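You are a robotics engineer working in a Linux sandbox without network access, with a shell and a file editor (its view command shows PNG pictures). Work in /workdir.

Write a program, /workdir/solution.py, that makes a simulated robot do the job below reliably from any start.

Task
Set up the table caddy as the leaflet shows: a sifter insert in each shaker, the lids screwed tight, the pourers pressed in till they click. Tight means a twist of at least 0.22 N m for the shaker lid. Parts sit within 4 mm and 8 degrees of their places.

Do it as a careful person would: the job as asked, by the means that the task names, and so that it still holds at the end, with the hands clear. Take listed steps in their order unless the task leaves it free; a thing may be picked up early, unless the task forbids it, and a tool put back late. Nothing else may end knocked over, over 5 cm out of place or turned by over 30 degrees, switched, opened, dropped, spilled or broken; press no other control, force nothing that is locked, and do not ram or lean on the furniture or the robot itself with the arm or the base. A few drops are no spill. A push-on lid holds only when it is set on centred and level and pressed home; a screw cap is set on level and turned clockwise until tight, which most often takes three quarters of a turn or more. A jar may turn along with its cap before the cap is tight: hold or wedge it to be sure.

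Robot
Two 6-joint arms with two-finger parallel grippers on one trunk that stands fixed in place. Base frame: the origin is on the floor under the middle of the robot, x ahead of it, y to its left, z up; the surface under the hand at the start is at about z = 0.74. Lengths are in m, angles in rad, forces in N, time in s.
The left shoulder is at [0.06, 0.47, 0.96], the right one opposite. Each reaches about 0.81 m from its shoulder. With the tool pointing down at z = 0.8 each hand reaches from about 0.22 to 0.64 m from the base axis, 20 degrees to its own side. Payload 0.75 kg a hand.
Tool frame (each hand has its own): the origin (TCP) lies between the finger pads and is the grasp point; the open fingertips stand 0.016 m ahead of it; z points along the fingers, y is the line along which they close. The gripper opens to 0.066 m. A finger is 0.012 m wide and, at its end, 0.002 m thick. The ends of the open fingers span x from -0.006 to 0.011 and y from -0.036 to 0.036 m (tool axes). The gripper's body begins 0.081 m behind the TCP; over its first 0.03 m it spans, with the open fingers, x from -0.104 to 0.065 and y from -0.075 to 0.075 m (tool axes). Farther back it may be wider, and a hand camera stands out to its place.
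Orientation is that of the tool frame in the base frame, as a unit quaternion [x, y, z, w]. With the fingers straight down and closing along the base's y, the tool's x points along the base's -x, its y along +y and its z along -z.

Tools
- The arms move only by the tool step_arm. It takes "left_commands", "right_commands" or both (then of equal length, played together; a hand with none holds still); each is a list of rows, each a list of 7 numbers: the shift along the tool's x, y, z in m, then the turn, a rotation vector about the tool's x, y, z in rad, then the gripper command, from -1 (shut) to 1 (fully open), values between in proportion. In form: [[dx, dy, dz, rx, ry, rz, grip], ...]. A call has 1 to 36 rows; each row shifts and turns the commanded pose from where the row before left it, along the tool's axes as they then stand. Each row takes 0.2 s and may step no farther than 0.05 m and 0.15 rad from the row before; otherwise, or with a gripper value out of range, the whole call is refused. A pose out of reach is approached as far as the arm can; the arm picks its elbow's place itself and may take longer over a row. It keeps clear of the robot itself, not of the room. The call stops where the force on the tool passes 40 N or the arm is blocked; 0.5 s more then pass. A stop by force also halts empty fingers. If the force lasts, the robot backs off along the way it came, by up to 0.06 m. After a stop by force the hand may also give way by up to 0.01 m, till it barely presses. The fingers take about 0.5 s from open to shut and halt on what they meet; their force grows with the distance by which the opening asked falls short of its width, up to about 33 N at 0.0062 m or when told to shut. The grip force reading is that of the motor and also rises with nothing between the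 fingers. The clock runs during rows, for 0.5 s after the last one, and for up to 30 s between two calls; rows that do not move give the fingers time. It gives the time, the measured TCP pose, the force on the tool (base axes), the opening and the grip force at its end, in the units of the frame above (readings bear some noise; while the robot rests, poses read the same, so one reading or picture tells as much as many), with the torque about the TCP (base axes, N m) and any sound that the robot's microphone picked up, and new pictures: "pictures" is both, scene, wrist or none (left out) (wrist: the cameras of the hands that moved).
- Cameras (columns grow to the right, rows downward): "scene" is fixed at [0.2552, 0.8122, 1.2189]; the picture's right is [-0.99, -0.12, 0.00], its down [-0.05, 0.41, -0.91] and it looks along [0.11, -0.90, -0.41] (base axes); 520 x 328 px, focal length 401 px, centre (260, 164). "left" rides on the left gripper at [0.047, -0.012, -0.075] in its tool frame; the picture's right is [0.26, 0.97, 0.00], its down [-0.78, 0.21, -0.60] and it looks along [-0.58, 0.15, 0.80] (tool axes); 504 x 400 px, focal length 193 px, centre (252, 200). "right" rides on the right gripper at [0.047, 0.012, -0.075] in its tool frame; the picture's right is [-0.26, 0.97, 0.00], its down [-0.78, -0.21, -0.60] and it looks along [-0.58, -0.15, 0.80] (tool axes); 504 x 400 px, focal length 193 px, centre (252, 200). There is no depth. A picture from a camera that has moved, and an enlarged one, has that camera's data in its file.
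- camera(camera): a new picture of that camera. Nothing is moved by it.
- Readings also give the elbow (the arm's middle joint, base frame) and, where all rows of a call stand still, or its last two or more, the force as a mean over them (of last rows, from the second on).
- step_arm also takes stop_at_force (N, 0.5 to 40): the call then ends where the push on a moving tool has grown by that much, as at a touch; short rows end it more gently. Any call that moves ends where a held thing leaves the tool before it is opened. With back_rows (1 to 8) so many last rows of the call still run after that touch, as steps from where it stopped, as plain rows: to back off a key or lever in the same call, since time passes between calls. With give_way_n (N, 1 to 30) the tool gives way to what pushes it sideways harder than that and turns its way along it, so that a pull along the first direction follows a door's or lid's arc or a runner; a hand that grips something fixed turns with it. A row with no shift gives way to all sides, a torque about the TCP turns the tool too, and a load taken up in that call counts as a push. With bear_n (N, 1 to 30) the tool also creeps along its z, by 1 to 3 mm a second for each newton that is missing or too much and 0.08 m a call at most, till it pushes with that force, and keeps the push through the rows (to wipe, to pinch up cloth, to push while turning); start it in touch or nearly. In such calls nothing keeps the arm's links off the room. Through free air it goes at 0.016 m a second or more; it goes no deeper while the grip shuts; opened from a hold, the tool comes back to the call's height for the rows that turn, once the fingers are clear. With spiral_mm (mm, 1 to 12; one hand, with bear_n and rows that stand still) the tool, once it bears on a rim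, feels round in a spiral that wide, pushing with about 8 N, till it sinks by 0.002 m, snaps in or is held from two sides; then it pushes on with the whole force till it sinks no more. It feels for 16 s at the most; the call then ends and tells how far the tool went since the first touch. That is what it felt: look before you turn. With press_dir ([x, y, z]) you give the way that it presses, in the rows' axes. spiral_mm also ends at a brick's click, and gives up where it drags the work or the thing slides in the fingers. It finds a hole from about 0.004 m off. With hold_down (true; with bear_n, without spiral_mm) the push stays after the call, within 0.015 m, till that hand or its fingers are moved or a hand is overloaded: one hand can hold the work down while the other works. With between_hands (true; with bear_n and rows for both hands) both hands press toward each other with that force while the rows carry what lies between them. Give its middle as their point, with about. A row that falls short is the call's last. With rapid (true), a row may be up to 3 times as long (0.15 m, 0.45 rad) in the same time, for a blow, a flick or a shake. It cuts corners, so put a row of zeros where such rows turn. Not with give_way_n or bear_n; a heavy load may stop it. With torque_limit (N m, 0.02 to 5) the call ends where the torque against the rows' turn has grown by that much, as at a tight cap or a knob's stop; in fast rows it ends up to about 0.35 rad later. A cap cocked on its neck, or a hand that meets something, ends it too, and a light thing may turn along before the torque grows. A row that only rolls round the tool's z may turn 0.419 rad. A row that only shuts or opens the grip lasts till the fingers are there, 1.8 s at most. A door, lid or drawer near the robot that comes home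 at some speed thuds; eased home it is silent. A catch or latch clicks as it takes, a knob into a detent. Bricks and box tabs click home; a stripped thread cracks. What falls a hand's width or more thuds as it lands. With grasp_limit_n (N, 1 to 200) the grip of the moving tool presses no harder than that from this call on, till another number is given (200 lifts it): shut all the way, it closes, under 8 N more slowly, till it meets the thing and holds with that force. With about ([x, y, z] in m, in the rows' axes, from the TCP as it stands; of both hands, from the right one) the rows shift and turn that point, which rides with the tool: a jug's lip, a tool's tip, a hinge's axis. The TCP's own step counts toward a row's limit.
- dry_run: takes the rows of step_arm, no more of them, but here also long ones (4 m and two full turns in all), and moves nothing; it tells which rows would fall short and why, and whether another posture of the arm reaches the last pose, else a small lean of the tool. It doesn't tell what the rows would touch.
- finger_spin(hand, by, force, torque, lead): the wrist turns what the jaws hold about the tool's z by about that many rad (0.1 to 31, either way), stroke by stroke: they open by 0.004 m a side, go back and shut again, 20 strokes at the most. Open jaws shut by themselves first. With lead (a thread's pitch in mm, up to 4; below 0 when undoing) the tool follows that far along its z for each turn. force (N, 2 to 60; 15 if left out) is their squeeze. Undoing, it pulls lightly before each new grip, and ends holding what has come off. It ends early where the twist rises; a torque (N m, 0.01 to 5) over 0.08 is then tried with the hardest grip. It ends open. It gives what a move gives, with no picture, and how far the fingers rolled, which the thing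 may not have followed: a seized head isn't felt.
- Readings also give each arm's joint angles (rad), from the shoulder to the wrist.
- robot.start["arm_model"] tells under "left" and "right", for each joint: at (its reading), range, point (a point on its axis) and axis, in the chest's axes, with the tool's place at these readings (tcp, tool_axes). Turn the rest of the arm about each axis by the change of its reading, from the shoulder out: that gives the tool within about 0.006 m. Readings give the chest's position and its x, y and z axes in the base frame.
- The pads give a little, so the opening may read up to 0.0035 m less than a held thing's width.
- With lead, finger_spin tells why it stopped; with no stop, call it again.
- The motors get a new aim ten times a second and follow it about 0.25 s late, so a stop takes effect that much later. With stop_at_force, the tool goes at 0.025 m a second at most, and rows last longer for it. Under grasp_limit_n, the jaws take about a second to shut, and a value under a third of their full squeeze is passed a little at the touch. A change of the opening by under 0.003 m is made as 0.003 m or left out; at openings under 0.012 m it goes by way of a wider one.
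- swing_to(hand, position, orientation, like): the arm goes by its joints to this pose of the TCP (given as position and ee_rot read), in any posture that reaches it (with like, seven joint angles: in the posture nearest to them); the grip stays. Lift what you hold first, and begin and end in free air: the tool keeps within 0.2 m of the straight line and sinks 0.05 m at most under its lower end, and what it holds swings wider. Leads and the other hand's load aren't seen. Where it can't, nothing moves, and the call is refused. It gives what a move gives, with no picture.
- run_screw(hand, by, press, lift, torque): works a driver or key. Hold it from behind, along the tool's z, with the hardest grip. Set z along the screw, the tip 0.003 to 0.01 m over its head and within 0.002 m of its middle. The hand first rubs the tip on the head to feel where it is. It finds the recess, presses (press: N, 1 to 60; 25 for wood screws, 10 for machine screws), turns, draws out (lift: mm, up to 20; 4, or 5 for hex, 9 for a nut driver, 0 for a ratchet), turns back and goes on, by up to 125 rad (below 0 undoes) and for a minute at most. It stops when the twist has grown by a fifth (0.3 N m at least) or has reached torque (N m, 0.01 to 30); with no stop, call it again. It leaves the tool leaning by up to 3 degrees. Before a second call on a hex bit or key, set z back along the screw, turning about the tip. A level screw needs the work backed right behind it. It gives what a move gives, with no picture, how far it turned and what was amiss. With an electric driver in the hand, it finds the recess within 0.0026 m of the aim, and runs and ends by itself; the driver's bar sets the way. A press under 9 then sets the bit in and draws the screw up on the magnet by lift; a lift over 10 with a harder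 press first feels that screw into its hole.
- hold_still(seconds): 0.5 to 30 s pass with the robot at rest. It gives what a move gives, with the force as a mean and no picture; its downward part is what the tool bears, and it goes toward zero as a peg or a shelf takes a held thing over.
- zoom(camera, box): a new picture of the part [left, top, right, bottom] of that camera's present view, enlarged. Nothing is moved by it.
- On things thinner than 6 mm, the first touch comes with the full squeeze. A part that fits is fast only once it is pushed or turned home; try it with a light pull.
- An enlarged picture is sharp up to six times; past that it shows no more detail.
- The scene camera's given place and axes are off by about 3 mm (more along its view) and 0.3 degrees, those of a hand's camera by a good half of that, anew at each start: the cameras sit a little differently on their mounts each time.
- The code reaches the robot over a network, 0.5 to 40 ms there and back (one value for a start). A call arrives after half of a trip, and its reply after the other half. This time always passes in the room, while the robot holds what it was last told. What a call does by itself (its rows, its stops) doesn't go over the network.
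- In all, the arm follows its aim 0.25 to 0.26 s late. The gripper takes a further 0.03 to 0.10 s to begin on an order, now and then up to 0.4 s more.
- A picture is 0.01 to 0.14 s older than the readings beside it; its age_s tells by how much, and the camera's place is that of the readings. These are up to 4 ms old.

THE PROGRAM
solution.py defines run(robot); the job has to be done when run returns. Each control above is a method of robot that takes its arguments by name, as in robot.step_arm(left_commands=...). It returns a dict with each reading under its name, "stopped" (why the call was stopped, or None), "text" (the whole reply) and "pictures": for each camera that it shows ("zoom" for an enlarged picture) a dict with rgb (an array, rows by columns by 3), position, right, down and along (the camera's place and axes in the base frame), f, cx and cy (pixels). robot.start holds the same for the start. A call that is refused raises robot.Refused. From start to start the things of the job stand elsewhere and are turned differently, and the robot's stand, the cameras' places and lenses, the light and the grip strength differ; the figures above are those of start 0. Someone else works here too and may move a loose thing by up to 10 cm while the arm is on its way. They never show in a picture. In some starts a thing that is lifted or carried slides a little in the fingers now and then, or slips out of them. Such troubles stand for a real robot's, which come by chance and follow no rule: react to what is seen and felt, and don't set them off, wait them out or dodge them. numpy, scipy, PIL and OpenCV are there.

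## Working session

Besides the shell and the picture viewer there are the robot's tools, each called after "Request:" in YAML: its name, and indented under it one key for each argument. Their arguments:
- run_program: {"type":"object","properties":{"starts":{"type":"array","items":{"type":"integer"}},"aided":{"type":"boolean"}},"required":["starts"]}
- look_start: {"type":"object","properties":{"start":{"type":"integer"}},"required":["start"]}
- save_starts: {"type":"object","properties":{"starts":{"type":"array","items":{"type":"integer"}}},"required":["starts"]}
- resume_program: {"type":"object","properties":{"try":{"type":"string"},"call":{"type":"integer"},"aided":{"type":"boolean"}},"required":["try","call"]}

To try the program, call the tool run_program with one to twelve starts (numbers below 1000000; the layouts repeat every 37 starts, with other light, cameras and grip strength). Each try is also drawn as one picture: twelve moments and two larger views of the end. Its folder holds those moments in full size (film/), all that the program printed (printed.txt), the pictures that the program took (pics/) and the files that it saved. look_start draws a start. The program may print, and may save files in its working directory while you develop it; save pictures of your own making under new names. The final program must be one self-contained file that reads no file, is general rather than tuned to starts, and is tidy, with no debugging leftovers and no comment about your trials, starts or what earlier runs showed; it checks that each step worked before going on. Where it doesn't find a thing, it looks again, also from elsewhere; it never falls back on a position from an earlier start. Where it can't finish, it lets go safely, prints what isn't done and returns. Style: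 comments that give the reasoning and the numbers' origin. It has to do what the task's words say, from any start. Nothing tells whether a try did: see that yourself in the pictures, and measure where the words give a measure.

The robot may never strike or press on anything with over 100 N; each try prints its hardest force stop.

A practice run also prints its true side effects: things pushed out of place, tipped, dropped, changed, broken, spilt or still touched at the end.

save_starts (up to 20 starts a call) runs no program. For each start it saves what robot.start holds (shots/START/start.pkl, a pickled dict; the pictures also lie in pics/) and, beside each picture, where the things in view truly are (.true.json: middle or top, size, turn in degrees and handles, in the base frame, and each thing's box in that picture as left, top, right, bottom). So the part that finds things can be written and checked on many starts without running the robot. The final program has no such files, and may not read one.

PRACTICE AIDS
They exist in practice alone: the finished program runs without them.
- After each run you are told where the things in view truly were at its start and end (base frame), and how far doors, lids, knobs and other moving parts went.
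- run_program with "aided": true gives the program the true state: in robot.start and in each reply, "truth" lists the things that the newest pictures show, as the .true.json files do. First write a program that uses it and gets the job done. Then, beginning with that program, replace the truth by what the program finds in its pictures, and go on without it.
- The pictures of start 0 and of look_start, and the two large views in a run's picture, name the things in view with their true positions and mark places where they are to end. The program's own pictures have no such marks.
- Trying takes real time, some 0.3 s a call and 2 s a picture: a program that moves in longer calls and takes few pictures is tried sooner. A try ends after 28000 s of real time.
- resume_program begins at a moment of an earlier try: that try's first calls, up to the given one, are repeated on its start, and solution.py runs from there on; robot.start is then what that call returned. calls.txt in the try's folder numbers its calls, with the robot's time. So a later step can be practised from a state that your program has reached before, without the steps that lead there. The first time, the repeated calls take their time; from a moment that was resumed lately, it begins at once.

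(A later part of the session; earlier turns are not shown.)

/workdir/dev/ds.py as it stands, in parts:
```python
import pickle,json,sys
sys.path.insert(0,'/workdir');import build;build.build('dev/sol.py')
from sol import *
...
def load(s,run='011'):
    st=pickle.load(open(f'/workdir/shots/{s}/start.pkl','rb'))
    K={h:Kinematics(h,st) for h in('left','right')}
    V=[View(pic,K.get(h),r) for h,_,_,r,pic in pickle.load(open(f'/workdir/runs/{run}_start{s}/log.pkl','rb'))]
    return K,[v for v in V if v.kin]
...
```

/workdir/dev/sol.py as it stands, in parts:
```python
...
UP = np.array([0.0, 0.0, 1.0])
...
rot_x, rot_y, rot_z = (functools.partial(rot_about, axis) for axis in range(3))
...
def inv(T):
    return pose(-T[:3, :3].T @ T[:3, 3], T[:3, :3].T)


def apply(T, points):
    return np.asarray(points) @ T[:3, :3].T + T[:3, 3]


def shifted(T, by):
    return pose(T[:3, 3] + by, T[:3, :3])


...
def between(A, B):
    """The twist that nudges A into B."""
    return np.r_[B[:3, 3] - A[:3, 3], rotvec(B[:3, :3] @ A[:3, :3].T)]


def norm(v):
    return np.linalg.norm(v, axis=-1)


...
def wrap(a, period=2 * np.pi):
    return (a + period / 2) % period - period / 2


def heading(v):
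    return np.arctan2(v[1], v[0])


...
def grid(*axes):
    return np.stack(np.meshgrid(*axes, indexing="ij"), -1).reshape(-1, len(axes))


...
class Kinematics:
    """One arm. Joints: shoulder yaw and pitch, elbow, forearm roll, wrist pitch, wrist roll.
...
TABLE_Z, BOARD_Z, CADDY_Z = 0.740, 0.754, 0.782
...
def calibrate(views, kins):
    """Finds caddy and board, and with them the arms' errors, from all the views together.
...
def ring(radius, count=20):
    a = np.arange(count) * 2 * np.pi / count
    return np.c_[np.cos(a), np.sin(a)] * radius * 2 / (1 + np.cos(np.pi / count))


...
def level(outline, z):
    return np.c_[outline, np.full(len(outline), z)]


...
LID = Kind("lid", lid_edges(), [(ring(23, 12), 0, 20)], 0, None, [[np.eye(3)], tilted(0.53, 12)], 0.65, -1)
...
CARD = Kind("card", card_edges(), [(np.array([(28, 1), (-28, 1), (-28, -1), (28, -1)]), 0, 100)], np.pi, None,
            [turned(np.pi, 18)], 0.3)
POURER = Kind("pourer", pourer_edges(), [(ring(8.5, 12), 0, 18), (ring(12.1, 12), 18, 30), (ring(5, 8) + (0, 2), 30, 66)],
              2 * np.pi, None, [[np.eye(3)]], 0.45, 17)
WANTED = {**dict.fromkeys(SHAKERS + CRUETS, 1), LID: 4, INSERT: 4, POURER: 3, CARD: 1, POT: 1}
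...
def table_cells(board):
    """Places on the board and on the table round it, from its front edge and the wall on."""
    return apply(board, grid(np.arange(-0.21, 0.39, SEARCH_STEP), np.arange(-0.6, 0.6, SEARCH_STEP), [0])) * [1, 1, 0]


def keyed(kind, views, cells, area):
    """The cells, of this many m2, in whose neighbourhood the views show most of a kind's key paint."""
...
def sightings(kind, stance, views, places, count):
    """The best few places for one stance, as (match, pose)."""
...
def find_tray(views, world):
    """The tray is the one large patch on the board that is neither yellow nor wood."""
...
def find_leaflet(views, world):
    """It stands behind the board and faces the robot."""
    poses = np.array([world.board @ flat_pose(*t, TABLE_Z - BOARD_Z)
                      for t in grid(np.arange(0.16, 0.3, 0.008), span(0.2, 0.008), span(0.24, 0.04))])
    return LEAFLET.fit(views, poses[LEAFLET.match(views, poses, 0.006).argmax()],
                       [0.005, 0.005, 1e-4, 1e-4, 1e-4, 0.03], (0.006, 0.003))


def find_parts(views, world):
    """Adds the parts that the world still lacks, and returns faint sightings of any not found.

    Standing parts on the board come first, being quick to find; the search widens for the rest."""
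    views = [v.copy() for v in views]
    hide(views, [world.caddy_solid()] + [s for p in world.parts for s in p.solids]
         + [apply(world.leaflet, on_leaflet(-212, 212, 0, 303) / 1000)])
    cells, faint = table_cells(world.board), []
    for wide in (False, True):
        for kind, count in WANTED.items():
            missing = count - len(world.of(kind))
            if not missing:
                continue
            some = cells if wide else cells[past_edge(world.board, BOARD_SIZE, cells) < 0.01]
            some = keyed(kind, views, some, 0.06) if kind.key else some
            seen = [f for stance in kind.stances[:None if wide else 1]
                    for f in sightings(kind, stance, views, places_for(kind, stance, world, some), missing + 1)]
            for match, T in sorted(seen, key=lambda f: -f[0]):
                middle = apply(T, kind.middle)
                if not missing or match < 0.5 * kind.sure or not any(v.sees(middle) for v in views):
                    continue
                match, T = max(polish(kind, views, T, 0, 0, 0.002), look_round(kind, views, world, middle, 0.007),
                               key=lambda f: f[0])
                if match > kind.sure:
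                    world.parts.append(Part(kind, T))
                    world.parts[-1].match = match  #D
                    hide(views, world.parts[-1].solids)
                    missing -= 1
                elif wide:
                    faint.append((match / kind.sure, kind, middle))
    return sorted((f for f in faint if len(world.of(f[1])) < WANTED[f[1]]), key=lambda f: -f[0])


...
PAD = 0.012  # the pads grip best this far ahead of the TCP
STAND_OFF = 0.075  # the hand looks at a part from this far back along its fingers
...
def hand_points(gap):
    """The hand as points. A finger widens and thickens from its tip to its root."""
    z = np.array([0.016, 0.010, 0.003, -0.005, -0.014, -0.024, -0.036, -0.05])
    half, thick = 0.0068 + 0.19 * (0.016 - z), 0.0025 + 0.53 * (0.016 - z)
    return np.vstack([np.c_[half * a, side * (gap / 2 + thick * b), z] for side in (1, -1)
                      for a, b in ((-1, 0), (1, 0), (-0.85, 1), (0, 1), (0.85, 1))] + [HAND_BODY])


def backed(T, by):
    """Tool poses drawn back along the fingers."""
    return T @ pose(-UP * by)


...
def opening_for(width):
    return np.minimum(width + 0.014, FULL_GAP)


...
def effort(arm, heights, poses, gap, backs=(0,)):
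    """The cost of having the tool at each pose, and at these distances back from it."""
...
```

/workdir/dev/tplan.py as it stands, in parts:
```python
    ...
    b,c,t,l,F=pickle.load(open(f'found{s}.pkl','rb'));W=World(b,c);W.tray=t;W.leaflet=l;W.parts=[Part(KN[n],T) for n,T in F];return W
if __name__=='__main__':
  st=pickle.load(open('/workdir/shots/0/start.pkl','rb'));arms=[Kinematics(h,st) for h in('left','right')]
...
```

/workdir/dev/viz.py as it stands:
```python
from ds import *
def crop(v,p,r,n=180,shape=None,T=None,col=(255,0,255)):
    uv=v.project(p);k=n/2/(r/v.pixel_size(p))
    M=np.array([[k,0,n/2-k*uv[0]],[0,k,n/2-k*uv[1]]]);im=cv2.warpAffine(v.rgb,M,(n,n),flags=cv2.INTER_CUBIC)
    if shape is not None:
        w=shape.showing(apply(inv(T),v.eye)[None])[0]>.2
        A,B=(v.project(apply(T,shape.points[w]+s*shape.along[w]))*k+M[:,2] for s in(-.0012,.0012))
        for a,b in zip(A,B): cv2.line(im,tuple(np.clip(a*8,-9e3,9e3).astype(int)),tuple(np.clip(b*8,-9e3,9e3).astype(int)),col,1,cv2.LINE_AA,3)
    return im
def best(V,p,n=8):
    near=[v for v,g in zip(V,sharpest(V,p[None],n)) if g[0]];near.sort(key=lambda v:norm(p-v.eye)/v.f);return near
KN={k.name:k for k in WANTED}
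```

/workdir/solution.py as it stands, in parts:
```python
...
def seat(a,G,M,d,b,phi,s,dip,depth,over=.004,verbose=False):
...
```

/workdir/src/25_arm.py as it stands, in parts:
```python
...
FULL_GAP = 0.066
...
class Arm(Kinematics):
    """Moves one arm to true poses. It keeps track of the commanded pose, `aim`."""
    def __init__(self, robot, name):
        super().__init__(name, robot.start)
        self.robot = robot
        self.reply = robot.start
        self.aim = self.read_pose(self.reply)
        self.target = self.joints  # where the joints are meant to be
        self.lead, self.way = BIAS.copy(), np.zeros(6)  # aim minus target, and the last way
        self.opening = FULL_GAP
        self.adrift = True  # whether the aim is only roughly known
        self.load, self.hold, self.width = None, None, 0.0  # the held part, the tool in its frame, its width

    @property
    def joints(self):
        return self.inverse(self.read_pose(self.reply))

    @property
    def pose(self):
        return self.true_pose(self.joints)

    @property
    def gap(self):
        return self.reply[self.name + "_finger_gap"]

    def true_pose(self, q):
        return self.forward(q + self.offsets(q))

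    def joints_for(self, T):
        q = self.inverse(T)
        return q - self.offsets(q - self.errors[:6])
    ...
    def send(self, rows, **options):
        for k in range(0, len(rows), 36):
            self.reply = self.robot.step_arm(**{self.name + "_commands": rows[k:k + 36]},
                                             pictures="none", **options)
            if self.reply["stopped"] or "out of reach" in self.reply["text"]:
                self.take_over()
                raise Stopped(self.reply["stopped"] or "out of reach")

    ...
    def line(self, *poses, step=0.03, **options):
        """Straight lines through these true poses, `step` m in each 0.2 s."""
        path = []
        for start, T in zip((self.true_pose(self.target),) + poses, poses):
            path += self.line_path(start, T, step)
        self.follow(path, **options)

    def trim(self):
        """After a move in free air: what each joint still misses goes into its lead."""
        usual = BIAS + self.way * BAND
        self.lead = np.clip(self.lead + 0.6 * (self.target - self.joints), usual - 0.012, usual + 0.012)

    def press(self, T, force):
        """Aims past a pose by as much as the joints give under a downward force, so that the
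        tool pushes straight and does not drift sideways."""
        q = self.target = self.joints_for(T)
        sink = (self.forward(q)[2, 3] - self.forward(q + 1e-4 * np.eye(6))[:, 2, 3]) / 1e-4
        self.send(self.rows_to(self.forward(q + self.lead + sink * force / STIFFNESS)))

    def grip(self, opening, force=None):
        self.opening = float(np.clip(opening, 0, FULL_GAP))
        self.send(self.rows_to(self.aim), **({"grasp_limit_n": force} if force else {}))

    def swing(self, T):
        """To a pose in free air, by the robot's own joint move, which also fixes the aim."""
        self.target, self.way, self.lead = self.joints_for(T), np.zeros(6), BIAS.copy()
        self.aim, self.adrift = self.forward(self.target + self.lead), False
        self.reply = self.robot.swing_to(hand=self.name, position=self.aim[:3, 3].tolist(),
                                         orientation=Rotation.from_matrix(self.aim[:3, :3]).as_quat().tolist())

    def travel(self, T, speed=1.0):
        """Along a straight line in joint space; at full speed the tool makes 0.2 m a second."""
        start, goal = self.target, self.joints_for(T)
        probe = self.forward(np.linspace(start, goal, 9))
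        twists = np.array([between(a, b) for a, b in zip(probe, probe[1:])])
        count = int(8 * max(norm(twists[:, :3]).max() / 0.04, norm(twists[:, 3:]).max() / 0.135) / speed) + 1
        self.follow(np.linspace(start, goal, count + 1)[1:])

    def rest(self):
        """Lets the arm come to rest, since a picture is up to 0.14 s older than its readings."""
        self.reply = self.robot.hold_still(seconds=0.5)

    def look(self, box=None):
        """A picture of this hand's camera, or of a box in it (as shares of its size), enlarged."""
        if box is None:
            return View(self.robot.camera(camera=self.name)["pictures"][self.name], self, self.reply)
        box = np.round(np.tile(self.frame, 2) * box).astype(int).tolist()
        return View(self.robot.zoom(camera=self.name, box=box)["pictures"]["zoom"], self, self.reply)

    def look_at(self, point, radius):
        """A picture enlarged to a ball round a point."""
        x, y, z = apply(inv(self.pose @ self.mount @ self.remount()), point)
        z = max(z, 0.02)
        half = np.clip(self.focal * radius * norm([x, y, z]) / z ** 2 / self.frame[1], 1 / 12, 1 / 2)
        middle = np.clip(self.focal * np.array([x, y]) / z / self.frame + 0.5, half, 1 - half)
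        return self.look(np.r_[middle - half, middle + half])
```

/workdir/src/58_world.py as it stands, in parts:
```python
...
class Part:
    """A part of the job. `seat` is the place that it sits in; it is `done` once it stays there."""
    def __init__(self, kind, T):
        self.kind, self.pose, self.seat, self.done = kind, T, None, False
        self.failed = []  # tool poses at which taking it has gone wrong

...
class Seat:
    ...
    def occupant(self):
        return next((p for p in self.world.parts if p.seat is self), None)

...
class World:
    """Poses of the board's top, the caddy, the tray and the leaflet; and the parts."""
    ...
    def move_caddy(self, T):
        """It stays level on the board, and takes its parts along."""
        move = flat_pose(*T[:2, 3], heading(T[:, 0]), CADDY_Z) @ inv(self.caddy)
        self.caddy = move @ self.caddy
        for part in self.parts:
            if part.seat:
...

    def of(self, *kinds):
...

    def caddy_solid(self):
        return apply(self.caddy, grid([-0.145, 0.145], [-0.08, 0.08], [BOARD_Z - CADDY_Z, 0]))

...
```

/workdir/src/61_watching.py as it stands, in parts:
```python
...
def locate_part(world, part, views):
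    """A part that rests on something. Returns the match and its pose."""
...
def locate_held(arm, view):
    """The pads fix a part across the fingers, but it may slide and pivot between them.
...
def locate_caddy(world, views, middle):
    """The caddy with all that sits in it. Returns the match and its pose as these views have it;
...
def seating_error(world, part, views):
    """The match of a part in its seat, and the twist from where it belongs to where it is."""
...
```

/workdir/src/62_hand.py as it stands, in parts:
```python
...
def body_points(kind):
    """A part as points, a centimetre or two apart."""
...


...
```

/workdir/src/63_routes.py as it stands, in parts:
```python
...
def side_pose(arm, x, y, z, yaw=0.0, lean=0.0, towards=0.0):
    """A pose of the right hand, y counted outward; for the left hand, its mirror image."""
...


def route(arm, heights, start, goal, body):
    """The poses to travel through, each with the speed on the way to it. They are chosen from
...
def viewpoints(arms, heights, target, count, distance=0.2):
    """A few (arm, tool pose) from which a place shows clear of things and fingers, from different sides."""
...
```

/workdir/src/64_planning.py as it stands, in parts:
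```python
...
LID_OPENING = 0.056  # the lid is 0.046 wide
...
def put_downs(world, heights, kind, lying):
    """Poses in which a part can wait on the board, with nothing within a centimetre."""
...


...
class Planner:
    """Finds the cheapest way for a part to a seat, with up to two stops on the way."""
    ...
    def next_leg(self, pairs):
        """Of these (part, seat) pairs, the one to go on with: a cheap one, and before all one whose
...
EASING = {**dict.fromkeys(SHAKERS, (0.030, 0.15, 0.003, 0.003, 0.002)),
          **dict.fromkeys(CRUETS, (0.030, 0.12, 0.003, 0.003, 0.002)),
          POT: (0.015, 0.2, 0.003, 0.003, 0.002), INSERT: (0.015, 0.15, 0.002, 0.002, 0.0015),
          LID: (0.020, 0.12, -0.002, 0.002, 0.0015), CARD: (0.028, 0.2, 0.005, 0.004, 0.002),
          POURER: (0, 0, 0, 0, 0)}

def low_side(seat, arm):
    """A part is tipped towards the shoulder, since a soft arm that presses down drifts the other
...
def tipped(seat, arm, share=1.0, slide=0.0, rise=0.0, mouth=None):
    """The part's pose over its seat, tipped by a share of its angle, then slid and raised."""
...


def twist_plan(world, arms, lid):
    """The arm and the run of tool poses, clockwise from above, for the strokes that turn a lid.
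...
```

View /workdir/m.png

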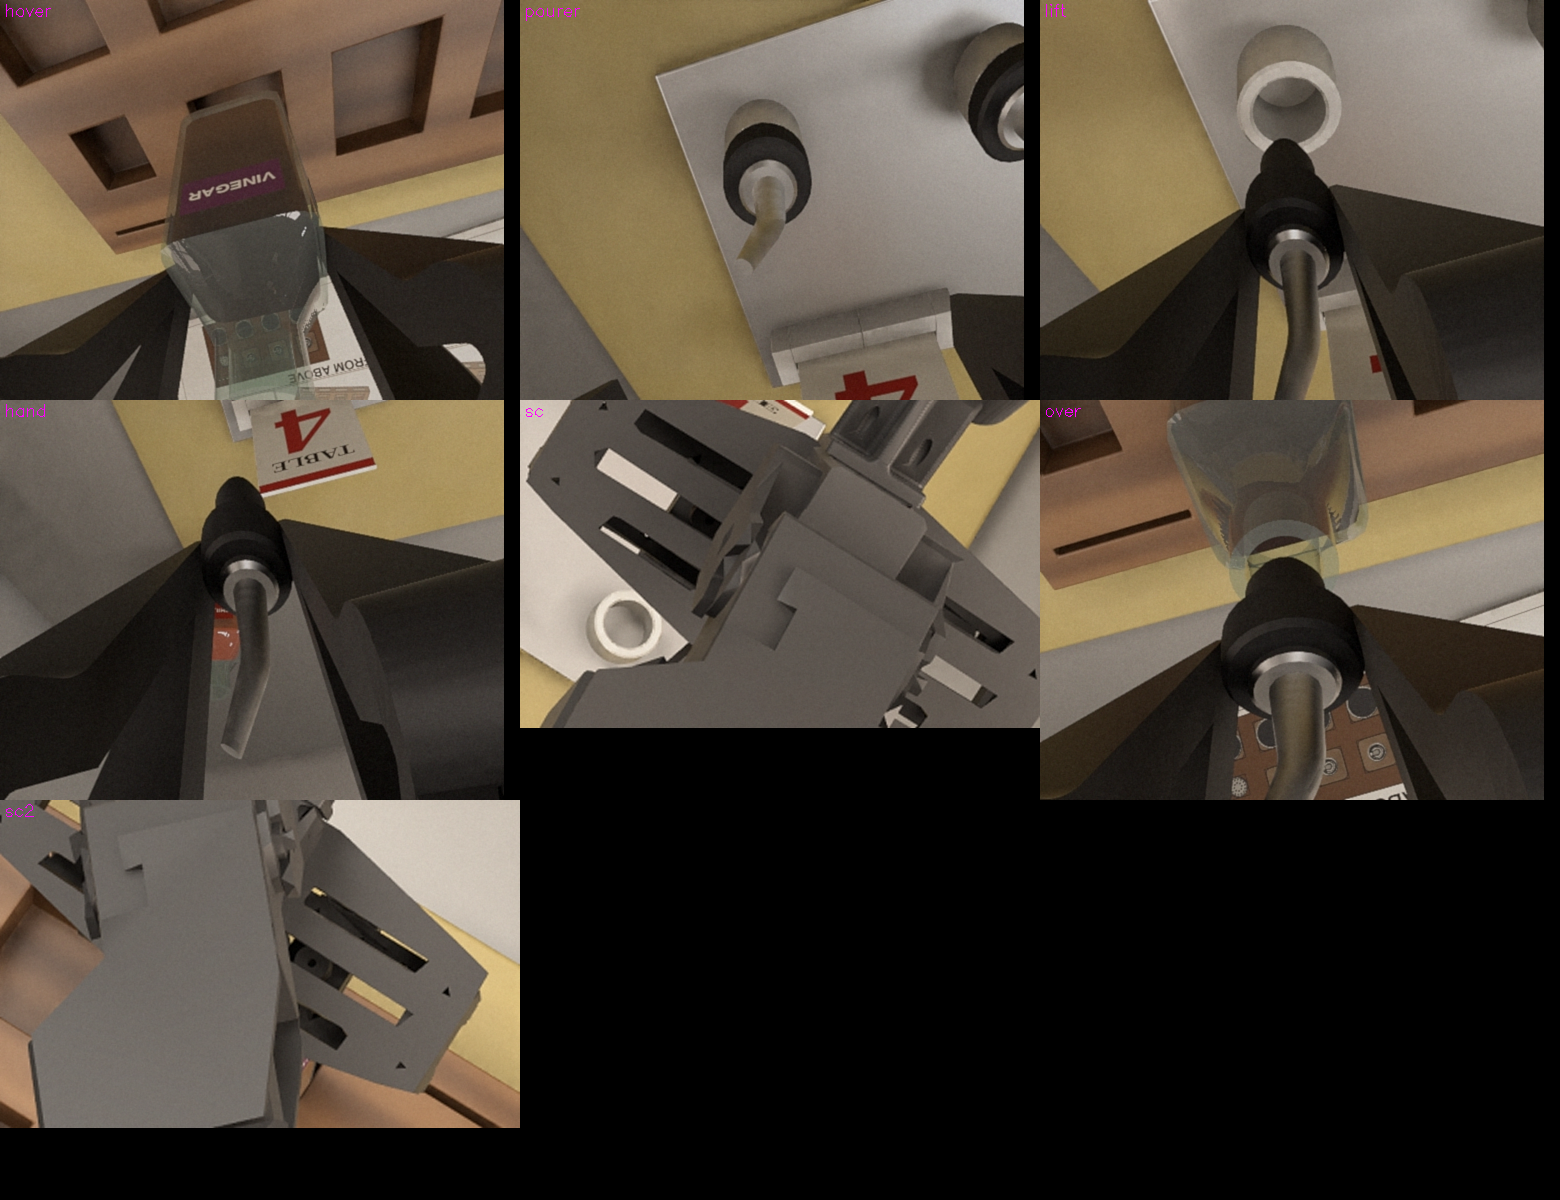

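```bash
cd /workdir && python3 - <<'E'
def sub(f,a,b,n=1):
    s=open('src/'+f).read();assert a in s,(f,a);open('src/'+f,'w').write(s.replace(a,b,n))
sub('64_planning.py','POURER: (0, 0, 0, 0, 0)}','POURER: (0.008, 0.15, 0.002, 0.002, 0.001)}')
sub('60_finding.py','''def find_parts(views, world):''','''def find_parts(views, world, near=None, far=0.0):''')
sub('60_finding.py','''    cells, faint = table_cells(world.board), []
''','''    cells, faint = table_cells(world.board), []
    if near is not None:
        cells = cells[norm(cells[:, :2] - near[:2]) < far]
''')
sub('60_finding.py','''            some = keyed(kind, views, some, 0.06) if kind.key else some''','''            some = keyed(kind, views, some, 0.06) if kind.key and len(some) else some''')
sub('60_finding.py','''    return sorted((f for f in faint if len(world.of(f[1])) < WANTED[f[1]]), key=lambda f: -f[0])''','''    return sorted((f for f in faint if f[1] in world.lacking), key=lambda f: -f[0])''')
sub('58_world.py','''    def caddy_solid(self):''','''    @property
    def lacking(self):
        return [kind for kind, count in WANTED.items() if len(self.of(kind)) < count]

    def caddy_solid(self):''')
sub('25_arm.py','''        self.reply = self.robot.swing_to(hand=self.name, position=self.aim[:3, 3].tolist(),
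                                         orientation=Rotation.from_matrix(self.aim[:3, :3]).as_quat().tolist())''','''        self.reply = self.robot.swing_to(hand=self.name, position=self.aim[:3, 3].tolist(),
                                         orientation=Rotation.from_matrix(self.aim[:3, :3]).as_quat().tolist(),
                                         like=list(self.reply[self.name + "_joint angles"]))''')
sub('25_arm.py','''    def true_pose(self, q):''','''    @property
    def goal(self):
        """Where the tool is meant to be."""
        return self.true_pose(self.target)

    @property
    def load_pose(self):
        return self.pose @ inv(self.hold)

    def true_pose(self, q):''')
sub('25_arm.py','zip((self.true_pose(self.target),) + poses','zip((self.goal,) + poses')
E
cat > src/70_job.py <<'E'
# ---------------------------------------------------------------- the job
# Where each hand looks from: x, y counted outward, z, then its yaw, lean and the lean's heading.
# All of them are 0.1 m or more above the tallest part, and show each spot from several sides.
SURVEY = [(0.46, 0.30, 1.03, -1.4, 0, 0), (0.44, 0.12, 0.99, -0.7, 0.2, 0.8), (0.33, 0.16, 1.05, 0, 0, 0),
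          (0.27, 0.28, 1.0, 0, 0.5, 0), (0.33, 0.45, 1.0, -1.0, 0.5, -1.0), (0.45, 0.46, 1.0, -1.7, 0.4, -1.7),
          (0.55, 0.46, 1.0, -0.9, 0.5, -0.9), (0.52, 0.48, 1.02, 0, 0.3, 0), (0.56, 0.29, 1.0, 0, 0.45, 0),
          (0.48, 0.13, 1.0, 0, 0.4, 0), (0.52, 0.22, 1.0, 0.9, 0.45, 0.9), (0.36, 0.12, 1.0, 1.0, 0.5, 1.0),
          (0.33, 0.05, 0.98, 0.4, 0.4, 0.3), (0.42, 0.10, 0.99, 1.3, 0.25, 1.5), (0.47, 0.08, 0.98, 2.5, 0.45, 0.5),
          (0.63, 0.31, 1.0, 2.8, 0.3, 0.2)]
PARKING = (0.25, 0.48, 1.08)
TIGHT = 0.3  # N m; the 0.22 asked for, with a margin for the torque's reading
THREAD_PITCH, THREAD_LENGTH = 0.003, 0.006


class Mishap(Exception):
    """Something was not as planned. What has been learnt is in the world, to plan anew from."""


class Job:
    def __init__(self, robot):
        self.arms = [Arm(robot, name) for name in ("left", "right")]
        self.world = None

    # -------- moving through free air

    def move(self, arm, goal):
        if arm.adrift:
            arm.swing(arm.goal)
        way = [(goal, 1.0)]
        if self.world:
            body = hand_points(max(arm.opening, arm.gap))
            if arm.load:
                body = np.vstack([body, apply(inv(arm.hold), body_points(arm.load.kind))])
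            way = route(arm, self.world.heights(arm.load), arm.goal, goal, body)
        note("way", len(way), [s for _, s in way])  #D
        for T, speed in way:
            arm.travel(T, speed)

    def park(self, arm):
        T = side_pose(arm, *PARKING)
        if norm(between(arm.goal, T)) > 0.05:
            self.move(arm, T)

    def go(self, arm, goal):
        self.park(next(other for other in self.arms if other is not arm))
        self.move(arm, goal)

    # -------- finding things

    def wide_look(self, arm, T):
        """The whole picture, and its upper quarters enlarged: the fingers fill the lower ones."""
        arm.opening = FULL_GAP
        self.go(arm, T)
        arm.rest()
        return [arm.look(), arm.look((0, 0, 0.5, 0.5)), arm.look((0.5, 0, 1, 0.5))]

    def survey(self):
        # The board lies to the right of the robot's middle, so the outer poses are shifted that way.
        return [view for arm in self.arms for x, y, *rest in SURVEY
                for view in self.wide_look(arm, side_pose(arm, x, y + 0.03 * arm.side * (y > 0.2), *rest))]

    def look_round(self, target, radius, count):
        views = []
        for arm, T in viewpoints(self.arms, self.world.heights(), target, count, 0.17 + 0.5 * radius):
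            arm.opening = FULL_GAP
            self.go(arm, T)
            arm.rest()
            views.append(arm.look_at(target, radius))
        return views

    def get_to_know(self):
        views = self.survey()
        found = calibrate(views[::3], self.arms)
        if found is None:
            raise Mishap("the caddy is not to be seen")
        for view in views:
            view.T = view.true_pose()
        self.world = world = World(found[1], found[0])
        world.tray, world.leaflet = find_tray(views[::3], world), find_leaflet(views[::3], world)
        self.complete(views)
        world.holders = ([apply(p.pose, grid([-0.04, 0.04], [-0.011, 0.011], [0.012])) for p in world.of(CARD)]
                         + [apply(p.pose, level(ring(0.012, 8), 0.018)) for p in world.of(POURER)])

    def complete(self, views):
        """Finds the parts that are lacking in a survey, with a closer look at faint sightings."""
        for match, kind, middle in find_parts(views, self.world)[:6]:
            if kind in self.world.lacking:
                note("faint", kind.name, match, middle)  #D
                find_parts(self.look_round(middle, 0.07, 3), self.world, middle, 0.03)
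        note("found", len(self.world.parts), [k.name for k in self.world.lacking])  #D

    def search(self, part, middle):
        """For a part that is not where it was: first nearby, as it may have been moved by 0.1 m."""
        world = self.world
        world.parts.remove(part)
        middle = np.r_[middle[:2], BOARD_Z + 0.02]
        world.doubts = [level(ring(0.14) + middle[:2], BOARD_Z + part.kind.height)]
        views = [view for arm, T in viewpoints(self.arms, world.heights(), middle + UP * part.kind.height, 4)
                 for view in self.wide_look(arm, T)]
        world.doubts = []
        find_parts(views, world, middle, 0.16)
        if part.kind in world.lacking:
            self.complete(self.survey())

    # -------- close looks

    def confirm(self, arm, part, views=()):
        """Measures a part anew from close by."""
        arm.rest()
        views = [*views, arm.look_at(part.middle, part.kind.radius + 0.012)]
        match, T = locate_part(self.world, part, views)
        note("confirm", part.kind.name, match, between(part.pose, T) * DEG)  #D
        if match < 0.6 * part.kind.sure:
            self.search(part, part.middle)
            raise Mishap(f"the {part.kind.name} has moved")
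        part.pose = T
        return views

    def check_hold(self, arm):
        part = arm.load
        match, hold = locate_held(arm, arm.look_at(apply(arm.load_pose, part.kind.middle), part.kind.radius + 0.01))
        note("held", match, between(inv(arm.hold), inv(hold)) * DEG, arm.gap)  #D
        if match > 0.4 * part.kind.sure:
            arm.hold = hold
        part.pose = arm.load_pose

    def sight(self, arm, seat):
        """Measures the caddy anew. Returns a seat's mouth as it lies for this arm, and the view."""
        view = arm.look()
        match, T = locate_caddy(self.world, [view], seat.mouth[:3, 3])
        note("caddy", match, between(seat.mouth, T @ seat.local) * DEG)  #D
        if match > 0.25:
            self.world.move_caddy(T)
            return T @ seat.local
        return seat.mouth

    # -------- taking and putting

    def fetch(self, leg):
        arm, part = leg.arm, leg.part
        arm.opening = opening_for(leg.width)
        self.go(arm, backed(part.pose @ leg.hold, STAND_OFF))
        views = self.confirm(arm, part)
        heights = self.world.heights(part, *(part.seat.under if part.seat else []))
        if not np.isfinite(effort(arm, heights, (part.pose @ leg.hold)[None], arm.opening, (0, 0.02, 0.045))):
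            raise Mishap(f"the {part.kind.name} needs another grasp")
        arm.line(backed(part.pose @ leg.hold, 0.03), step=0.015)
        arm.trim()
        self.confirm(arm, part, views)
        T = part.pose @ leg.hold
        arm.line(backed(T, 0.012), step=0.008)
        arm.trim()
        arm.line(T, step=0.005)
        note("at", between(T, arm.pose) * DEG)  #D
        arm.grip(0)
        arm.rest()
        note("grip", arm.gap, leg.width, between(T, arm.pose) * DEG)  #D
        if not -0.0045 < arm.gap - leg.width < 0.003:
            part.failed.append(T)
            self.let_go(arm, leg.width)
            raise Mishap(f"the fingers missed the {part.kind.name}")
        arm.load, arm.hold, arm.width = part, leg.hold, leg.width
        part.seat, part.done = None, False
        arm.line(shifted(T, UP * 0.028), step=0.007)  # out of a holder or a pocket, 0.02 m deep at most

    def let_go(self, arm, width):
        """The hand first stops pushing, so that it does not spring against the part as it opens."""
        arm.load = None
        arm.line(arm.pose)
        arm.grip(opening_for(width))
        T = arm.goal
        arm.line(backed(T, 0.015), step=0.008)
        arm.line(backed(T, STAND_OFF), step=0.02)

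    def set_down(self, arm, goal):
        part = arm.load
        self.go(arm, shifted(goal, UP * 0.025) @ arm.hold)
        arm.trim()
        self.check_hold(arm)
        arm.line(shifted(goal, UP * 0.008) @ arm.hold, step=0.008)
        arm.trim()
        arm.line(shifted(goal, -UP * 0.002) @ arm.hold, step=0.004)
        note("down", between(goal, arm.load_pose) * DEG)  #D
        part.pose = shifted(goal, (arm.load_pose - goal)[:3, 3] * [1, 1, 0])
        self.let_go(arm, arm.width)
        self.confirm(arm, part)

    def ease_in(self, arm, seat, mouth):
        """Returns whether the part has gone in."""
        inside, dip, past = EASING[seat.kind][2:]
        way = np.sign(inside)

        def at(share, slide, rise, aside=0.0):
            return shifted(tipped(seat, arm, share, slide, rise, mouth), mouth[:3, 1] * aside) @ arm.hold

        def offset():
            return (arm.load_pose - mouth)[:3, 3]

        arm.line(at(1, -inside, 0.006), step=0.006)
        arm.trim()
        arm.line(at(1, -inside, -dip), step=0.004)
        note(" dip", between(arm.goal, arm.pose) * DEG)  #D
        if seat.kind is CARD:  # its slot is too narrow to be sure of, so the corner feels across it
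            for aside in (0.0015, -0.0015, 0.003, -0.003):
                if arm.pose[2, 3] - arm.goal[2, 3] < 0.002:
                    break
                arm.line(at(1, -inside, -dip, aside), step=0.001)
                note(" sweep", between(arm.goal, arm.pose) * DEG)  #D
        arm.line(at(1, way * past, -dip), step=0.002)
        arm.line(at(0, way * past * 0.6, -dip - 0.003), step=0.003)
        note(" up", offset() * 1e3)  #D
        # The wall has shown where the mouth is; the part goes down with a little play from it.
        mouth = shifted(mouth, offset() * [1, 1, 0] - low_side(seat, arm) * way * 0.0007)
        for depth in sorted({min(seat.depth, 0.011), seat.depth}):  # a part that is caught is not forced
            arm.line(shifted(mouth, -UP * depth) @ arm.hold, step=0.004)
            note(" in", offset() * 1e3, arm.reply[arm.name + "_ft_force"])  #D
            if -offset()[2] < depth * 0.75 - 0.003:
                return False
        return True

    def click_home(self, arm):
        """A pourer snaps in at about 14 N."""
        T = arm.goal
        for force in (6, 12, 18, 24, 30):
            arm.press(T, force)
            note(" press", force, between(T, arm.pose) * DEG, arm.reply.get("heard"))  #D
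            if arm.clicks:
                arm.press(T, force + 4)
                return True
        return False

    def put_in(self, arm, seat, goal):
        part, turn = arm.load, inv(seat.pose) @ goal
        for attempt in range(3):
            hover = tipped(seat, arm, rise=0.022, mouth=seat.mouth @ turn) @ arm.hold
            if attempt:
                arm.line(shifted(arm.goal, UP * 0.02), hover, step=0.008)
            else:
                self.go(arm, hover)
            arm.trim()
            arm.rest()
            self.check_hold(arm)
            arm.clicks = 0
            if self.ease_in(arm, seat, self.sight(arm, seat) @ turn):
                break
        else:
            arm.line(shifted(arm.goal, UP * 0.03), step=0.008)
            raise Mishap(f"the {part.kind.name} does not go in")
        # A pourer that only waits here is still turned wrongly, and stays loose.
        home = part.kind is not POURER or (turn[0, 0] > 0.99 and self.click_home(arm))
        part.pose, part.seat = seat.pose @ turn, seat
        self.let_go(arm, arm.width)
        self.inspect(arm, part, home)

    def inspect(self, arm, part, home):
        arm.rest()
        turn = inv(part.seat.pose) @ part.pose
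        part.pose = shifted(self.sight(arm, part.seat), -UP * part.seat.depth) @ turn
        match, error = seating_error(self.world, part, [arm.look_at(part.middle, part.kind.radius + 0.012)])
        note("SEATED", part.kind.name, part.seat.name, match, error * DEG)  #D
        part.pose = part.seat.pose @ turn
        part.done = home

    def tighten(self, lid):
        arm, holds = twist_plan(self.world, self.arms, lid)
        if arm is None:
            raise Mishap("no hand can turn the lid")
        stroke = (len(holds) - 1) * np.pi / 12
        note("twist", arm.name, stroke, holds[0, 2, 2])  #D
        arm.opening = LID_OPENING
        self.go(arm, backed(lid.pose @ holds[0], STAND_OFF))
        arm.rest()
        top = shifted(self.sight(arm, lid.seat), -UP * lid.seat.depth) @ inv(lid.seat.pose) @ lid.pose

        def at(angle, turned):
            sunk = min(THREAD_PITCH * turned / (2 * np.pi), THREAD_LENGTH)
            return pose(top[:3, 3] - UP * sunk, rot_z(-angle) @ top[:3, :3]) @ holds[0]

        arm.line(backed(at(0, 0), 0.02), step=0.015)
        arm.trim()
        arm.line(at(0, 0), step=0.006)
        turned, stops = 0.0, 0
        while turned < 6 * np.pi and stops < 2:
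            arm.trim()
            arm.grip(0)
            gap = arm.gap  #D
            try:
                arm.line(*[at(a, turned + a) for a in np.arange(1, 2 * len(holds) - 1) * np.pi / 24], torque_limit=TIGHT)
                stops = 0
            except Stopped:
                stops += 1
            angle = wrap(heading(at(0, 0)[:, 1]) - heading(arm.pose[:, 1]) - 1) + 1
            turned += angle
            note(" stroke", angle, turned, stops, gap, between(at(angle, turned), arm.pose) * DEG, arm.reply[arm.name + "_torque"][2], arm.reply["stopped"])  #D
            arm.grip(LID_OPENING)
            if turned < 6 * np.pi and stops < 2:
                arm.line(*[at(a, turned) for a in np.linspace(angle, 0, int(angle / 0.125) + 2)])
        arm.line(backed(arm.goal, STAND_OFF), step=0.015)
        lid.pose = shifted(lid.pose, -UP * THREAD_LENGTH)
        arm.rest()
        self.sight(arm, lid.seat)
        match, error = seating_error(self.world, lid, [arm.look_at(lid.middle, 0.04)])
        note("TIGHT", turned, stops, match, error * DEG)  #D
        lid.tight = True

    # -------- the whole

    def recover(self):
        """Frees a hand that still holds something, or finds what it has lost."""
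        for arm in self.arms:
            part = arm.load
            if part is None:
                continue
            arm.rest()
            if arm.gap < arm.width - min(0.005, arm.width * 0.7):
                middle, arm.load = apply(arm.load_pose, part.kind.middle), None
                self.search(part, middle)
                continue
            heights = self.world.heights(part)
            poses = put_downs(self.world, heights, part.kind, False)
            poses = np.vstack([poses @ pose(R=R) for R in turned(2 * np.pi, 12)])
            cost = effort(arm, heights, poses @ arm.hold, opening_for(arm.width), (0, 0.03, STAND_OFF))
            self.set_down(arm, poses[cost.argmin()])

    def advance(self, seats):
        """One move towards filling these seats. Returns False if there is none."""
        world = self.world
        loose = [s.occupant for s in seats if s.kind is LID and s.filled and not s.occupant.tight]
        if loose:
            self.tighten(loose[0])
            return True
        leg = Planner(world, self.arms).next_leg([
            (part, seat) for seat in seats if not seat.filled and (seat.below is None or seat.below.filled)
            for part in world.of(seat.kind) if not part.done])
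        if leg is None:
            return False
        note("LEG", leg.part.kind.name, leg.arm.name, leg.cost, leg.width, apply(leg.hold, UP * PAD)[2], np.arctan2(-leg.hold[2, 0], -leg.hold[2, 2]), leg.part.middle, leg.seat and leg.seat.name, leg.goal[:3, 3])  #D
        self.fetch(leg)
        if leg.seat:
            self.put_in(leg.arm, leg.seat, leg.goal)
        else:
            self.set_down(leg.arm, leg.goal)
        return True

    def work(self):
        if self.world is None:
            self.get_to_know()
        for seats in self.world.steps:
            for _ in range(4 * len(seats) + 4):
                try:
                    self.recover()
                    checkpoint(self)  #D
                    if not self.advance(seats):
                        break
                except (Mishap, Stopped) as trouble:
                    note("TROUBLE", repr(trouble))  #D
        for arm in self.arms:
            self.park(arm)
        print("Not done:", [(s.kind.name, s.name) for seats in self.world.steps for s in seats if not s.filled])


def run(robot):
    Job(robot).work()
E
python3 - <<'E'
def sub(f,a,b,n=1):
    s=open('/workdir/src/'+f).read();assert a in s,(f,a);open('/workdir/src/'+f,'w').write(s.replace(a,b,n))
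sub('58_world.py','''        self.failed = []''','''        self.tight = False
        self.failed = []''')
sub('25_arm.py','''            if self.reply["stopped"] or''','''            self.clicks += "snap" in str(self.reply.get("heard"))
            if self.reply["stopped"] or''')
sub('25_arm.py','''        self.load, self.hold''','''        self.clicks = 0
        self.load, self.hold''')
E
cat > dev/dev.py <<'E'
import pickle,os,sys,io,time,traceback,warnings
warnings.simplefilter('ignore');cv2.setNumThreads(1)
DEG=np.array([1e3]*3+[57.3]*3)
class Spy:
    def __init__(s,r,n=0): s.r,s.n,s.start,s.Refused,s.t,s.pics=r,n,r.start,r.Refused,0,0
    def __getattr__(s,k):
        def f(**a):
            s.n+=1;o=getattr(s.r,k)(**a);s.t=o.get('time',s.t);s.pics+=k in('camera','zoom')
            if o.get('stopped') or o.get('heard'): note('!!',k,o.get('stopped'),o.get('heard'))
            return o
        return f
def fmt(x):
    if isinstance(x,np.ndarray): return '['+' '.join(('%.3f' if abs(x).max()<1 and len(x)==3 else '%.1f')%v for v in x)+']'
    return '%.4g'%x if isinstance(x,(float,np.floating)) else str(x)
def note(*a):
    if SPY: open('log.txt','a').write('%d %.0f '%(SPY.n,SPY.t)+' '.join(map(fmt,a))+'\n')
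SPY=None
class Pk(pickle.Pickler):
    def persistent_id(s,o): return o.name if isinstance(o,Kind) else 'robot' if isinstance(o,Spy) else ('cls',o.__name__) if isinstance(o,type) and o.__name__ in('Job','Arm','World','Part','Seat') else None
class Up(pickle.Unpickler):
    def persistent_load(s,i): return SPY if i=='robot' else globals()[i[1]] if isinstance(i,tuple) else next(k for k in WANTED if k.name==i)
def checkpoint(job):
    if SPY:
        os.makedirs('ck',exist_ok=True);Pk(open('ck/%d'%SPY.n,'wb')).dump(job);note('ck cpu %.0f'%time.process_time())
def loadck(f): return Up(open(f,'rb')).load()
RESUME=None
def run(robot):
    global SPY
    SPY=Spy(robot)
    try:
        if RESUME: SPY.n=int(RESUME.split('/')[-1]);job=loadck('/workdir/runs/'+RESUME)
        else: job=Job(SPY)
        job.work()
    except Exception as e: print('EXC',repr(e),[(f.name,f.lineno) for f in traceback.extract_tb(e.__traceback__)][1:][-5:]);note('EXC',traceback.format_exc())
    print('t',SPY.t,'cpu %.0f'%time.process_time(),*[l.strip()[:70]+';' for l in open('log.txt') if 'TROUBLE' in l][:8])
E
cat > build.py <<'E'
import glob,sys,re
def build(out='solution.py',dev=True,resume=None):
    s='\n\n'.join(open(f).read() for f in sorted(glob.glob('/workdir/src/*.py')))
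    if dev: s+='\n\n'+open('/workdir/dev/dev.py').read().replace('RESUME=None','RESUME=%r'%resume)
    else: s=''.join(l for l in s.splitlines(True) if not l.rstrip().endswith('#D'))
    open('/workdir/'+out,'w').write(s)
if __name__=='__main__':
    build('dev/sol.py');a=sys.argv[1:]
    build('solution.py',a!=['final'],a[0] if a else None)
E
python3 build.py; cd dev; cat > t14.py <<'E'
from viz import *
import sol,time
st=pickle.load(open('/workdir/shots/0/start.pkl','rb'));arms=[Kinematics(h,st) for h in('left','right')]
b,c,t,l,F=pickle.load(open('found71.pkl','rb'));W=World(b,c);W.tray=t;W.leaflet=l;W.parts=[Part(KN[n],T) for n,T in F]
H=W.heights();t=time.time();V=viewpoints(arms,H,np.array([.6,.24,.77]),3);print([(a.name,T[:3,3],T[:3,2]) for a,T in V],time.time()-t)
for seats in W.steps[:3]:
  for k in range(4):
    leg=Planner(W,arms).next_leg([(p,s) for s in seats if not s.filled for p in W.of(s.kind) if not p.done]);p=leg.part;t=time.time()
    r=route(leg.arm,W.heights(p),shifted(p.pose@leg.hold,UP*.028),tipped(leg.seat,leg.arm,rise=.022,mouth=leg.seat.mouth@inv(leg.seat.pose)@leg.goal)@leg.hold,np.vstack([hand_points(.045),apply(inv(leg.hold),body_points(p.kind))]))
    print(p.kind.name,leg.arm.name,[(T[:3,3],s) for T,s in r],'%.2f'%(time.time()-t));p.pose=leg.goal;p.seat=leg.seat;p.done=True
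    if p.kind is LID: t=time.time();a,h=twist_plan(W,arms,p);print(a.name,len(h),h[0,2,:3],time.time()-t)
E
python3 t14.py
```

```text
[('left', array([0.593, 0.253, 0.856]), array([ 0.343,  0.   , -0.939])), ('left', array([0.613, 0.272, 0.85 ]), array([-0.   , -0.605, -0.796])), ('left', array([0.567, 0.233, 0.85 ]), array([ 0.171,  0.297, -0.939]))] 0.011444807052612305
chilli flakes left [(array([0.414, 0.111, 0.898]), 1.0), (array([0.428, 0.096, 0.863]), 1.0)] 0.01
oregano left [(array([0.429, 0.026, 1.003]), 0.4), (array([0.429, 0.026, 0.863]), 1.0)] 0.02
salt right [(array([ 0.43 , -0.136,  1.071]), 0.4), (array([ 0.43 , -0.136,  0.861]), 1.0)] 0.02Traceback (most recent call last):
  File "/workdir/dev/t14.py", line 9, in <module>
    r=route(leg.arm,W.heights(p),shifted(p.pose@leg.hold,UP*.028),tipped(leg.seat,leg.arm,rise=.022,mouth=leg.seat.mouth@inv(leg.seat.pose)@leg.goal)@leg.hold,np.vstack([hand_points(.045),apply(inv(leg.hold),body_points(p.kind))]))
                                                                                                          ^^^^^^^^^^^^^^
AttributeError: 'NoneType' object has no attribute 'mouth'
```

Request:
run_program:
  starts: [71,73,46]

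```text
start 71: the program ran to its end; ended at 3124 s after 2914 calls; force stops 0; side effects: none; picture: runs/037_start71/film.png
truly, at the start (base frame, m): wooden caddy block middle [0.475, -0.02, 0.768], turned -90.0 degrees; chilli flakes shaker middle [0.522, 0.285, 0.793], turned -163.0 degrees; sifter insert middle [0.455, 0.277, 0.76], turned 147.0 degrees; oregano shaker middle [0.545, 0.171, 0.793], turned -90.0 degrees; sifter insert middle [0.477, 0.178, 0.76], turned -80.0 degrees; hard cheese shaker middle [0.664, 0.302, 0.762], turned -100.0 degrees; sifter insert middle [0.325, 0.299, 0.76], turned 126.0 degrees; salt shaker middle [0.324, 0.162, 0.793], turned 178.0 degrees; sifter insert middle [0.286, 0.039, 0.76], turned -91.0 degrees; olive oil cruet middle [0.318, -0.448, 0.815], turned 68.0 degrees; chilli oil cruet middle [0.701, -0.433, 0.762], turned -78.0 degrees; vinegar cruet middle [0.287, -0.259, 0.815], turned 79.0 degrees; toothpick pot middle [0.463, -0.218, 0.789], turned -93.0 degrees; table card middle [0.453, -0.35, 0.808], turned -90.0 degrees; shaker lid middle [0.385, 0.307, 0.764], turned -90.0 degrees; shaker lid middle [0.385, 0.171, 0.764], turned -90.0 degrees
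truly, at the end (base frame, m): wooden caddy block middle [0.485, -0.01, 0.768], turned -91.0 degrees; chilli flakes shaker middle [0.444, 0.095, 0.801], turned 88.0 degrees; oregano shaker middle [0.443, 0.025, 0.801], turned 179.0 degrees; hard cheese shaker middle [0.442, -0.045, 0.801], turned 179.0 degrees; salt shaker middle [0.441, -0.115, 0.801], turned 178.0 degrees; olive oil cruet middle [0.517, 0.094, 0.823], turned 180.0 degrees; chilli oil cruet middle [0.516, 0.024, 0.823], turned -91.0 degrees; vinegar cruet middle [0.515, -0.045, 0.823], turned -91.0 degrees; toothpick pot middle [0.504, -0.116, 0.793], turned -94.0 degrees; table card middle [0.454, -0.348, 0.808], turned -92.0 degrees; shaker lid middle [0.441, -0.115, 0.839], turned 150.0 degrees; shaker lid middle [0.444, 0.095, 0.839], turned -71.0 degrees; shaker lid middle [0.443, 0.025, 0.839], turned 66.0 degrees; shaker lid middle [0.442, -0.045, 0.839], turned 69.0 degrees; pourer middle [0.383, -0.226, 0.791], turned -101.0 degrees; pourer middle [0.38, -0.295, 0.791], turned -93.0 degrees
Not done: [('card', 'card'), ('pourer', 'olive oil'), ('pourer', 'chilli oil'), ('pourer', 'vinegar')]
t 3124.0 cpu 73 290 281 TROUBLE Mishap('the cheese needs another grasp'); 391 397 TROUBLE Mishap('the fingers missed the insert'); 445 456 TROUBLE Mishap('the insert has moved'); 485 501 TROUBLE Mishap('the insert does not go in'); 699 868 TROUBLE Mishap('the lid does not go in'); 714 885 TROUBLE Mishap('the lid needs another grasp'); 784 1043 TROUBLE Mishap('the lid needs another grasp'); 808 1066 TROUBLE Mishap('the lid needs another grasp');

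start 73: the program ran to its end; ended at 1839 s after 1787 calls; force stops 51, the hardest at 50 N; side effects: none; picture: runs/037_start73/film.png
truly, at the start (base frame, m): wooden caddy block middle [0.475, -0.02, 0.768], turned -90.0 degrees; chilli flakes shaker middle [0.404, 0.294, 0.793], turned -88.0 degrees; sifter insert middle [0.465, 0.307, 0.76], turned -90.0 degrees; oregano shaker middle [0.527, 0.227, 0.793], turned 155.0 degrees; sifter insert middle [0.465, 0.171, 0.76], turned -90.0 degrees; hard cheese shaker middle [0.545, 0.375, 0.793], turned -90.0 degrees; sifter insert middle [0.614, 0.325, 0.754], turned 100.0 degrees; salt shaker middle [0.295, 0.232, 0.793], turned 99.0 degrees; sifter insert middle [0.614, 0.395, 0.754], turned 138.0 degrees; olive oil cruet middle [0.371, -0.56, 0.762], turned -144.0 degrees; chilli oil cruet middle [0.706, -0.5, 0.762], turned 114.0 degrees; vinegar cruet middle [0.597, -0.387, 0.815], turned 178.0 degrees; toothpick pot middle [0.333, -0.376, 0.785], turned -90.0 degrees; table card middle [0.453, -0.35, 0.808], turned -90.0 degrees; shaker lid middle [0.292, 0.045, 0.764], turned 97.0 degrees; shaker lid middle [0.384, 0.218, 0.764], turned -132.0 degrees
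truly, at the end (base frame, m): wooden caddy block middle [0.473, -0.018, 0.768], turned -91.0 degrees; chilli flakes shaker middle [0.432, 0.087, 0.801], turned 89.0 degrees; sifter insert middle [0.432, 0.018, 0.839], turned 150.0 degrees; oregano shaker middle [0.432, 0.017, 0.801], turned 0.0 degrees; sifter insert middle [0.433, 0.087, 0.839], turned -59.0 degrees; hard cheese shaker middle [0.431, -0.053, 0.801], turned 90.0 degrees; sifter insert middle [0.503, 0.261, 0.76], turned 94.0 degrees; salt shaker middle [0.429, -0.123, 0.801], turned 179.0 degrees; sifter insert middle [0.431, -0.052, 0.839], turned 63.0 degrees; olive oil cruet middle [0.503, 0.088, 0.823], turned 90.0 degrees; chilli oil cruet middle [0.503, 0.017, 0.823], turned -1.0 degrees; vinegar cruet middle [0.503, -0.053, 0.823], turned 179.0 degrees; toothpick pot middle [0.333, -0.376, 0.785], turned -90.0 degrees; table card middle [0.423, -0.299, 0.767], turned 177.0 degrees; shaker lid middle [0.292, 0.045, 0.764], turned 97.0 degrees; shaker lid middle [0.384, 0.218, 0.764], turned -132.0 degrees
Not done: [('insert', 'salt'), ('lid', 'chilli flakes'), ('lid', 'oregano'), ('lid', 'cheese'), ('lid', 'salt'), ('toothpicks', 'toothpicks'), ('card', 'card'), ('pourer', 'olive oil'), ('pourer', 'chilli oil'), ('pourer', 'vinegar')]
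t 1838.6 cpu 57 294 283 TROUBLE Mishap('the salt does not go in'); 434 427 TROUBLE Mishap('the insert does not go in'); 523 524 TROUBLE Mishap('the insert does not go in'); 529 535 TROUBLE Stopped('stopped in row 3 (left hand): the force on th; 535 540 TROUBLE Stopped('stopped in row 3 (left hand): the force on th; 541 545 TROUBLE Stopped('stopped in row 3 (left hand): the force on th; 547 549 TROUBLE Stopped('stopped in row 3 (left hand): the force on th; 553 554 TROUBLE Stopped('stopped in row 3 (left hand): the force on th;

start 46: the program ran to its end; ended at 2995 s after 2693 calls; force stops 0; side effects: none; picture: runs/037_start46/film.png
truly, at the start (base frame, m): wooden caddy block middle [0.475, -0.07, 0.768], turned -90.0 degrees; chilli flakes shaker middle [0.545, 0.257, 0.793], turned -90.0 degrees; sifter insert middle [0.444, 0.262, 0.76], turned 11.0 degrees; oregano shaker middle [0.533, 0.165, 0.793], turned 60.0 degrees; sifter insert middle [0.465, 0.121, 0.76], turned -90.0 degrees; hard cheese shaker middle [0.484, 0.326, 0.793], turned 159.0 degrees; sifter insert middle [0.614, 0.186, 0.754], turned 13.0 degrees; salt shaker middle [0.667, 0.247, 0.762], turned 72.0 degrees; sifter insert middle [0.316, 0.245, 0.76], turned -117.0 degrees; olive oil cruet middle [0.332, -0.486, 0.815], turned -167.0 degrees; chilli oil cruet middle [0.692, -0.369, 0.762], turned -6.0 degrees; vinegar cruet middle [0.29, -0.174, 0.815], turned -27.0 degrees; toothpick pot middle [0.292, -0.419, 0.785], turned -19.0 degrees; table card middle [0.453, -0.4, 0.808], turned -90.0 degrees; shaker lid middle [0.317, 0.346, 0.764], turned -46.0 degrees; shaker lid middle [0.386, 0.194, 0.764], turned -52.0 degrees
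truly, at the end (base frame, m): wooden caddy block middle [0.473, -0.067, 0.768], turned -90.0 degrees; chilli flakes shaker middle [0.432, 0.038, 0.801], turned -91.0 degrees; oregano shaker middle [0.431, -0.033, 0.801], turned 0.0 degrees; hard cheese shaker middle [0.431, -0.103, 0.801], turned 0.0 degrees; salt shaker middle [0.431, -0.173, 0.801], turned 179.0 degrees; olive oil cruet middle [0.504, 0.038, 0.823], turned 0.0 degrees; chilli oil cruet middle [0.503, -0.033, 0.823], turned 88.0 degrees; vinegar cruet middle [0.503, -0.103, 0.823], turned 180.0 degrees; toothpick pot middle [0.493, -0.173, 0.793], turned -126.0 degrees; table card middle [0.451, -0.4, 0.808], turned -90.0 degrees; shaker lid middle [0.431, -0.173, 0.839], turned 12.0 degrees; shaker lid middle [0.432, 0.038, 0.839], turned -152.0 degrees; shaker lid middle [0.431, -0.033, 0.839], turned -146.0 degrees; shaker lid middle [0.431, -0.103, 0.839], turned 114.0 degrees; pourer middle [0.375, -0.279, 0.791], turned -106.0 degrees; pourer middle [0.375, -0.35, 0.791], turned -88.0 degrees
Not done: [('card', 'card'), ('pourer', 'olive oil'), ('pourer', 'chilli oil'), ('pourer', 'vinegar')]
t 2995.0 cpu 71 439 466 TROUBLE Mishap('the insert does not go in'); 977 1343 TROUBLE Mishap('the card has moved'); 1169 1513 TROUBLE Mishap('the card has moved'); 1361 1682 TROUBLE Mishap('the card has moved'); 1553 1851 TROUBLE Mishap('the card has moved'); 1745 2020 TROUBLE Mishap('the card has moved'); 1937 2190 TROUBLE Mishap('the card has moved'); 2129 2359 TROUBLE Mishap('the card has moved');
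```

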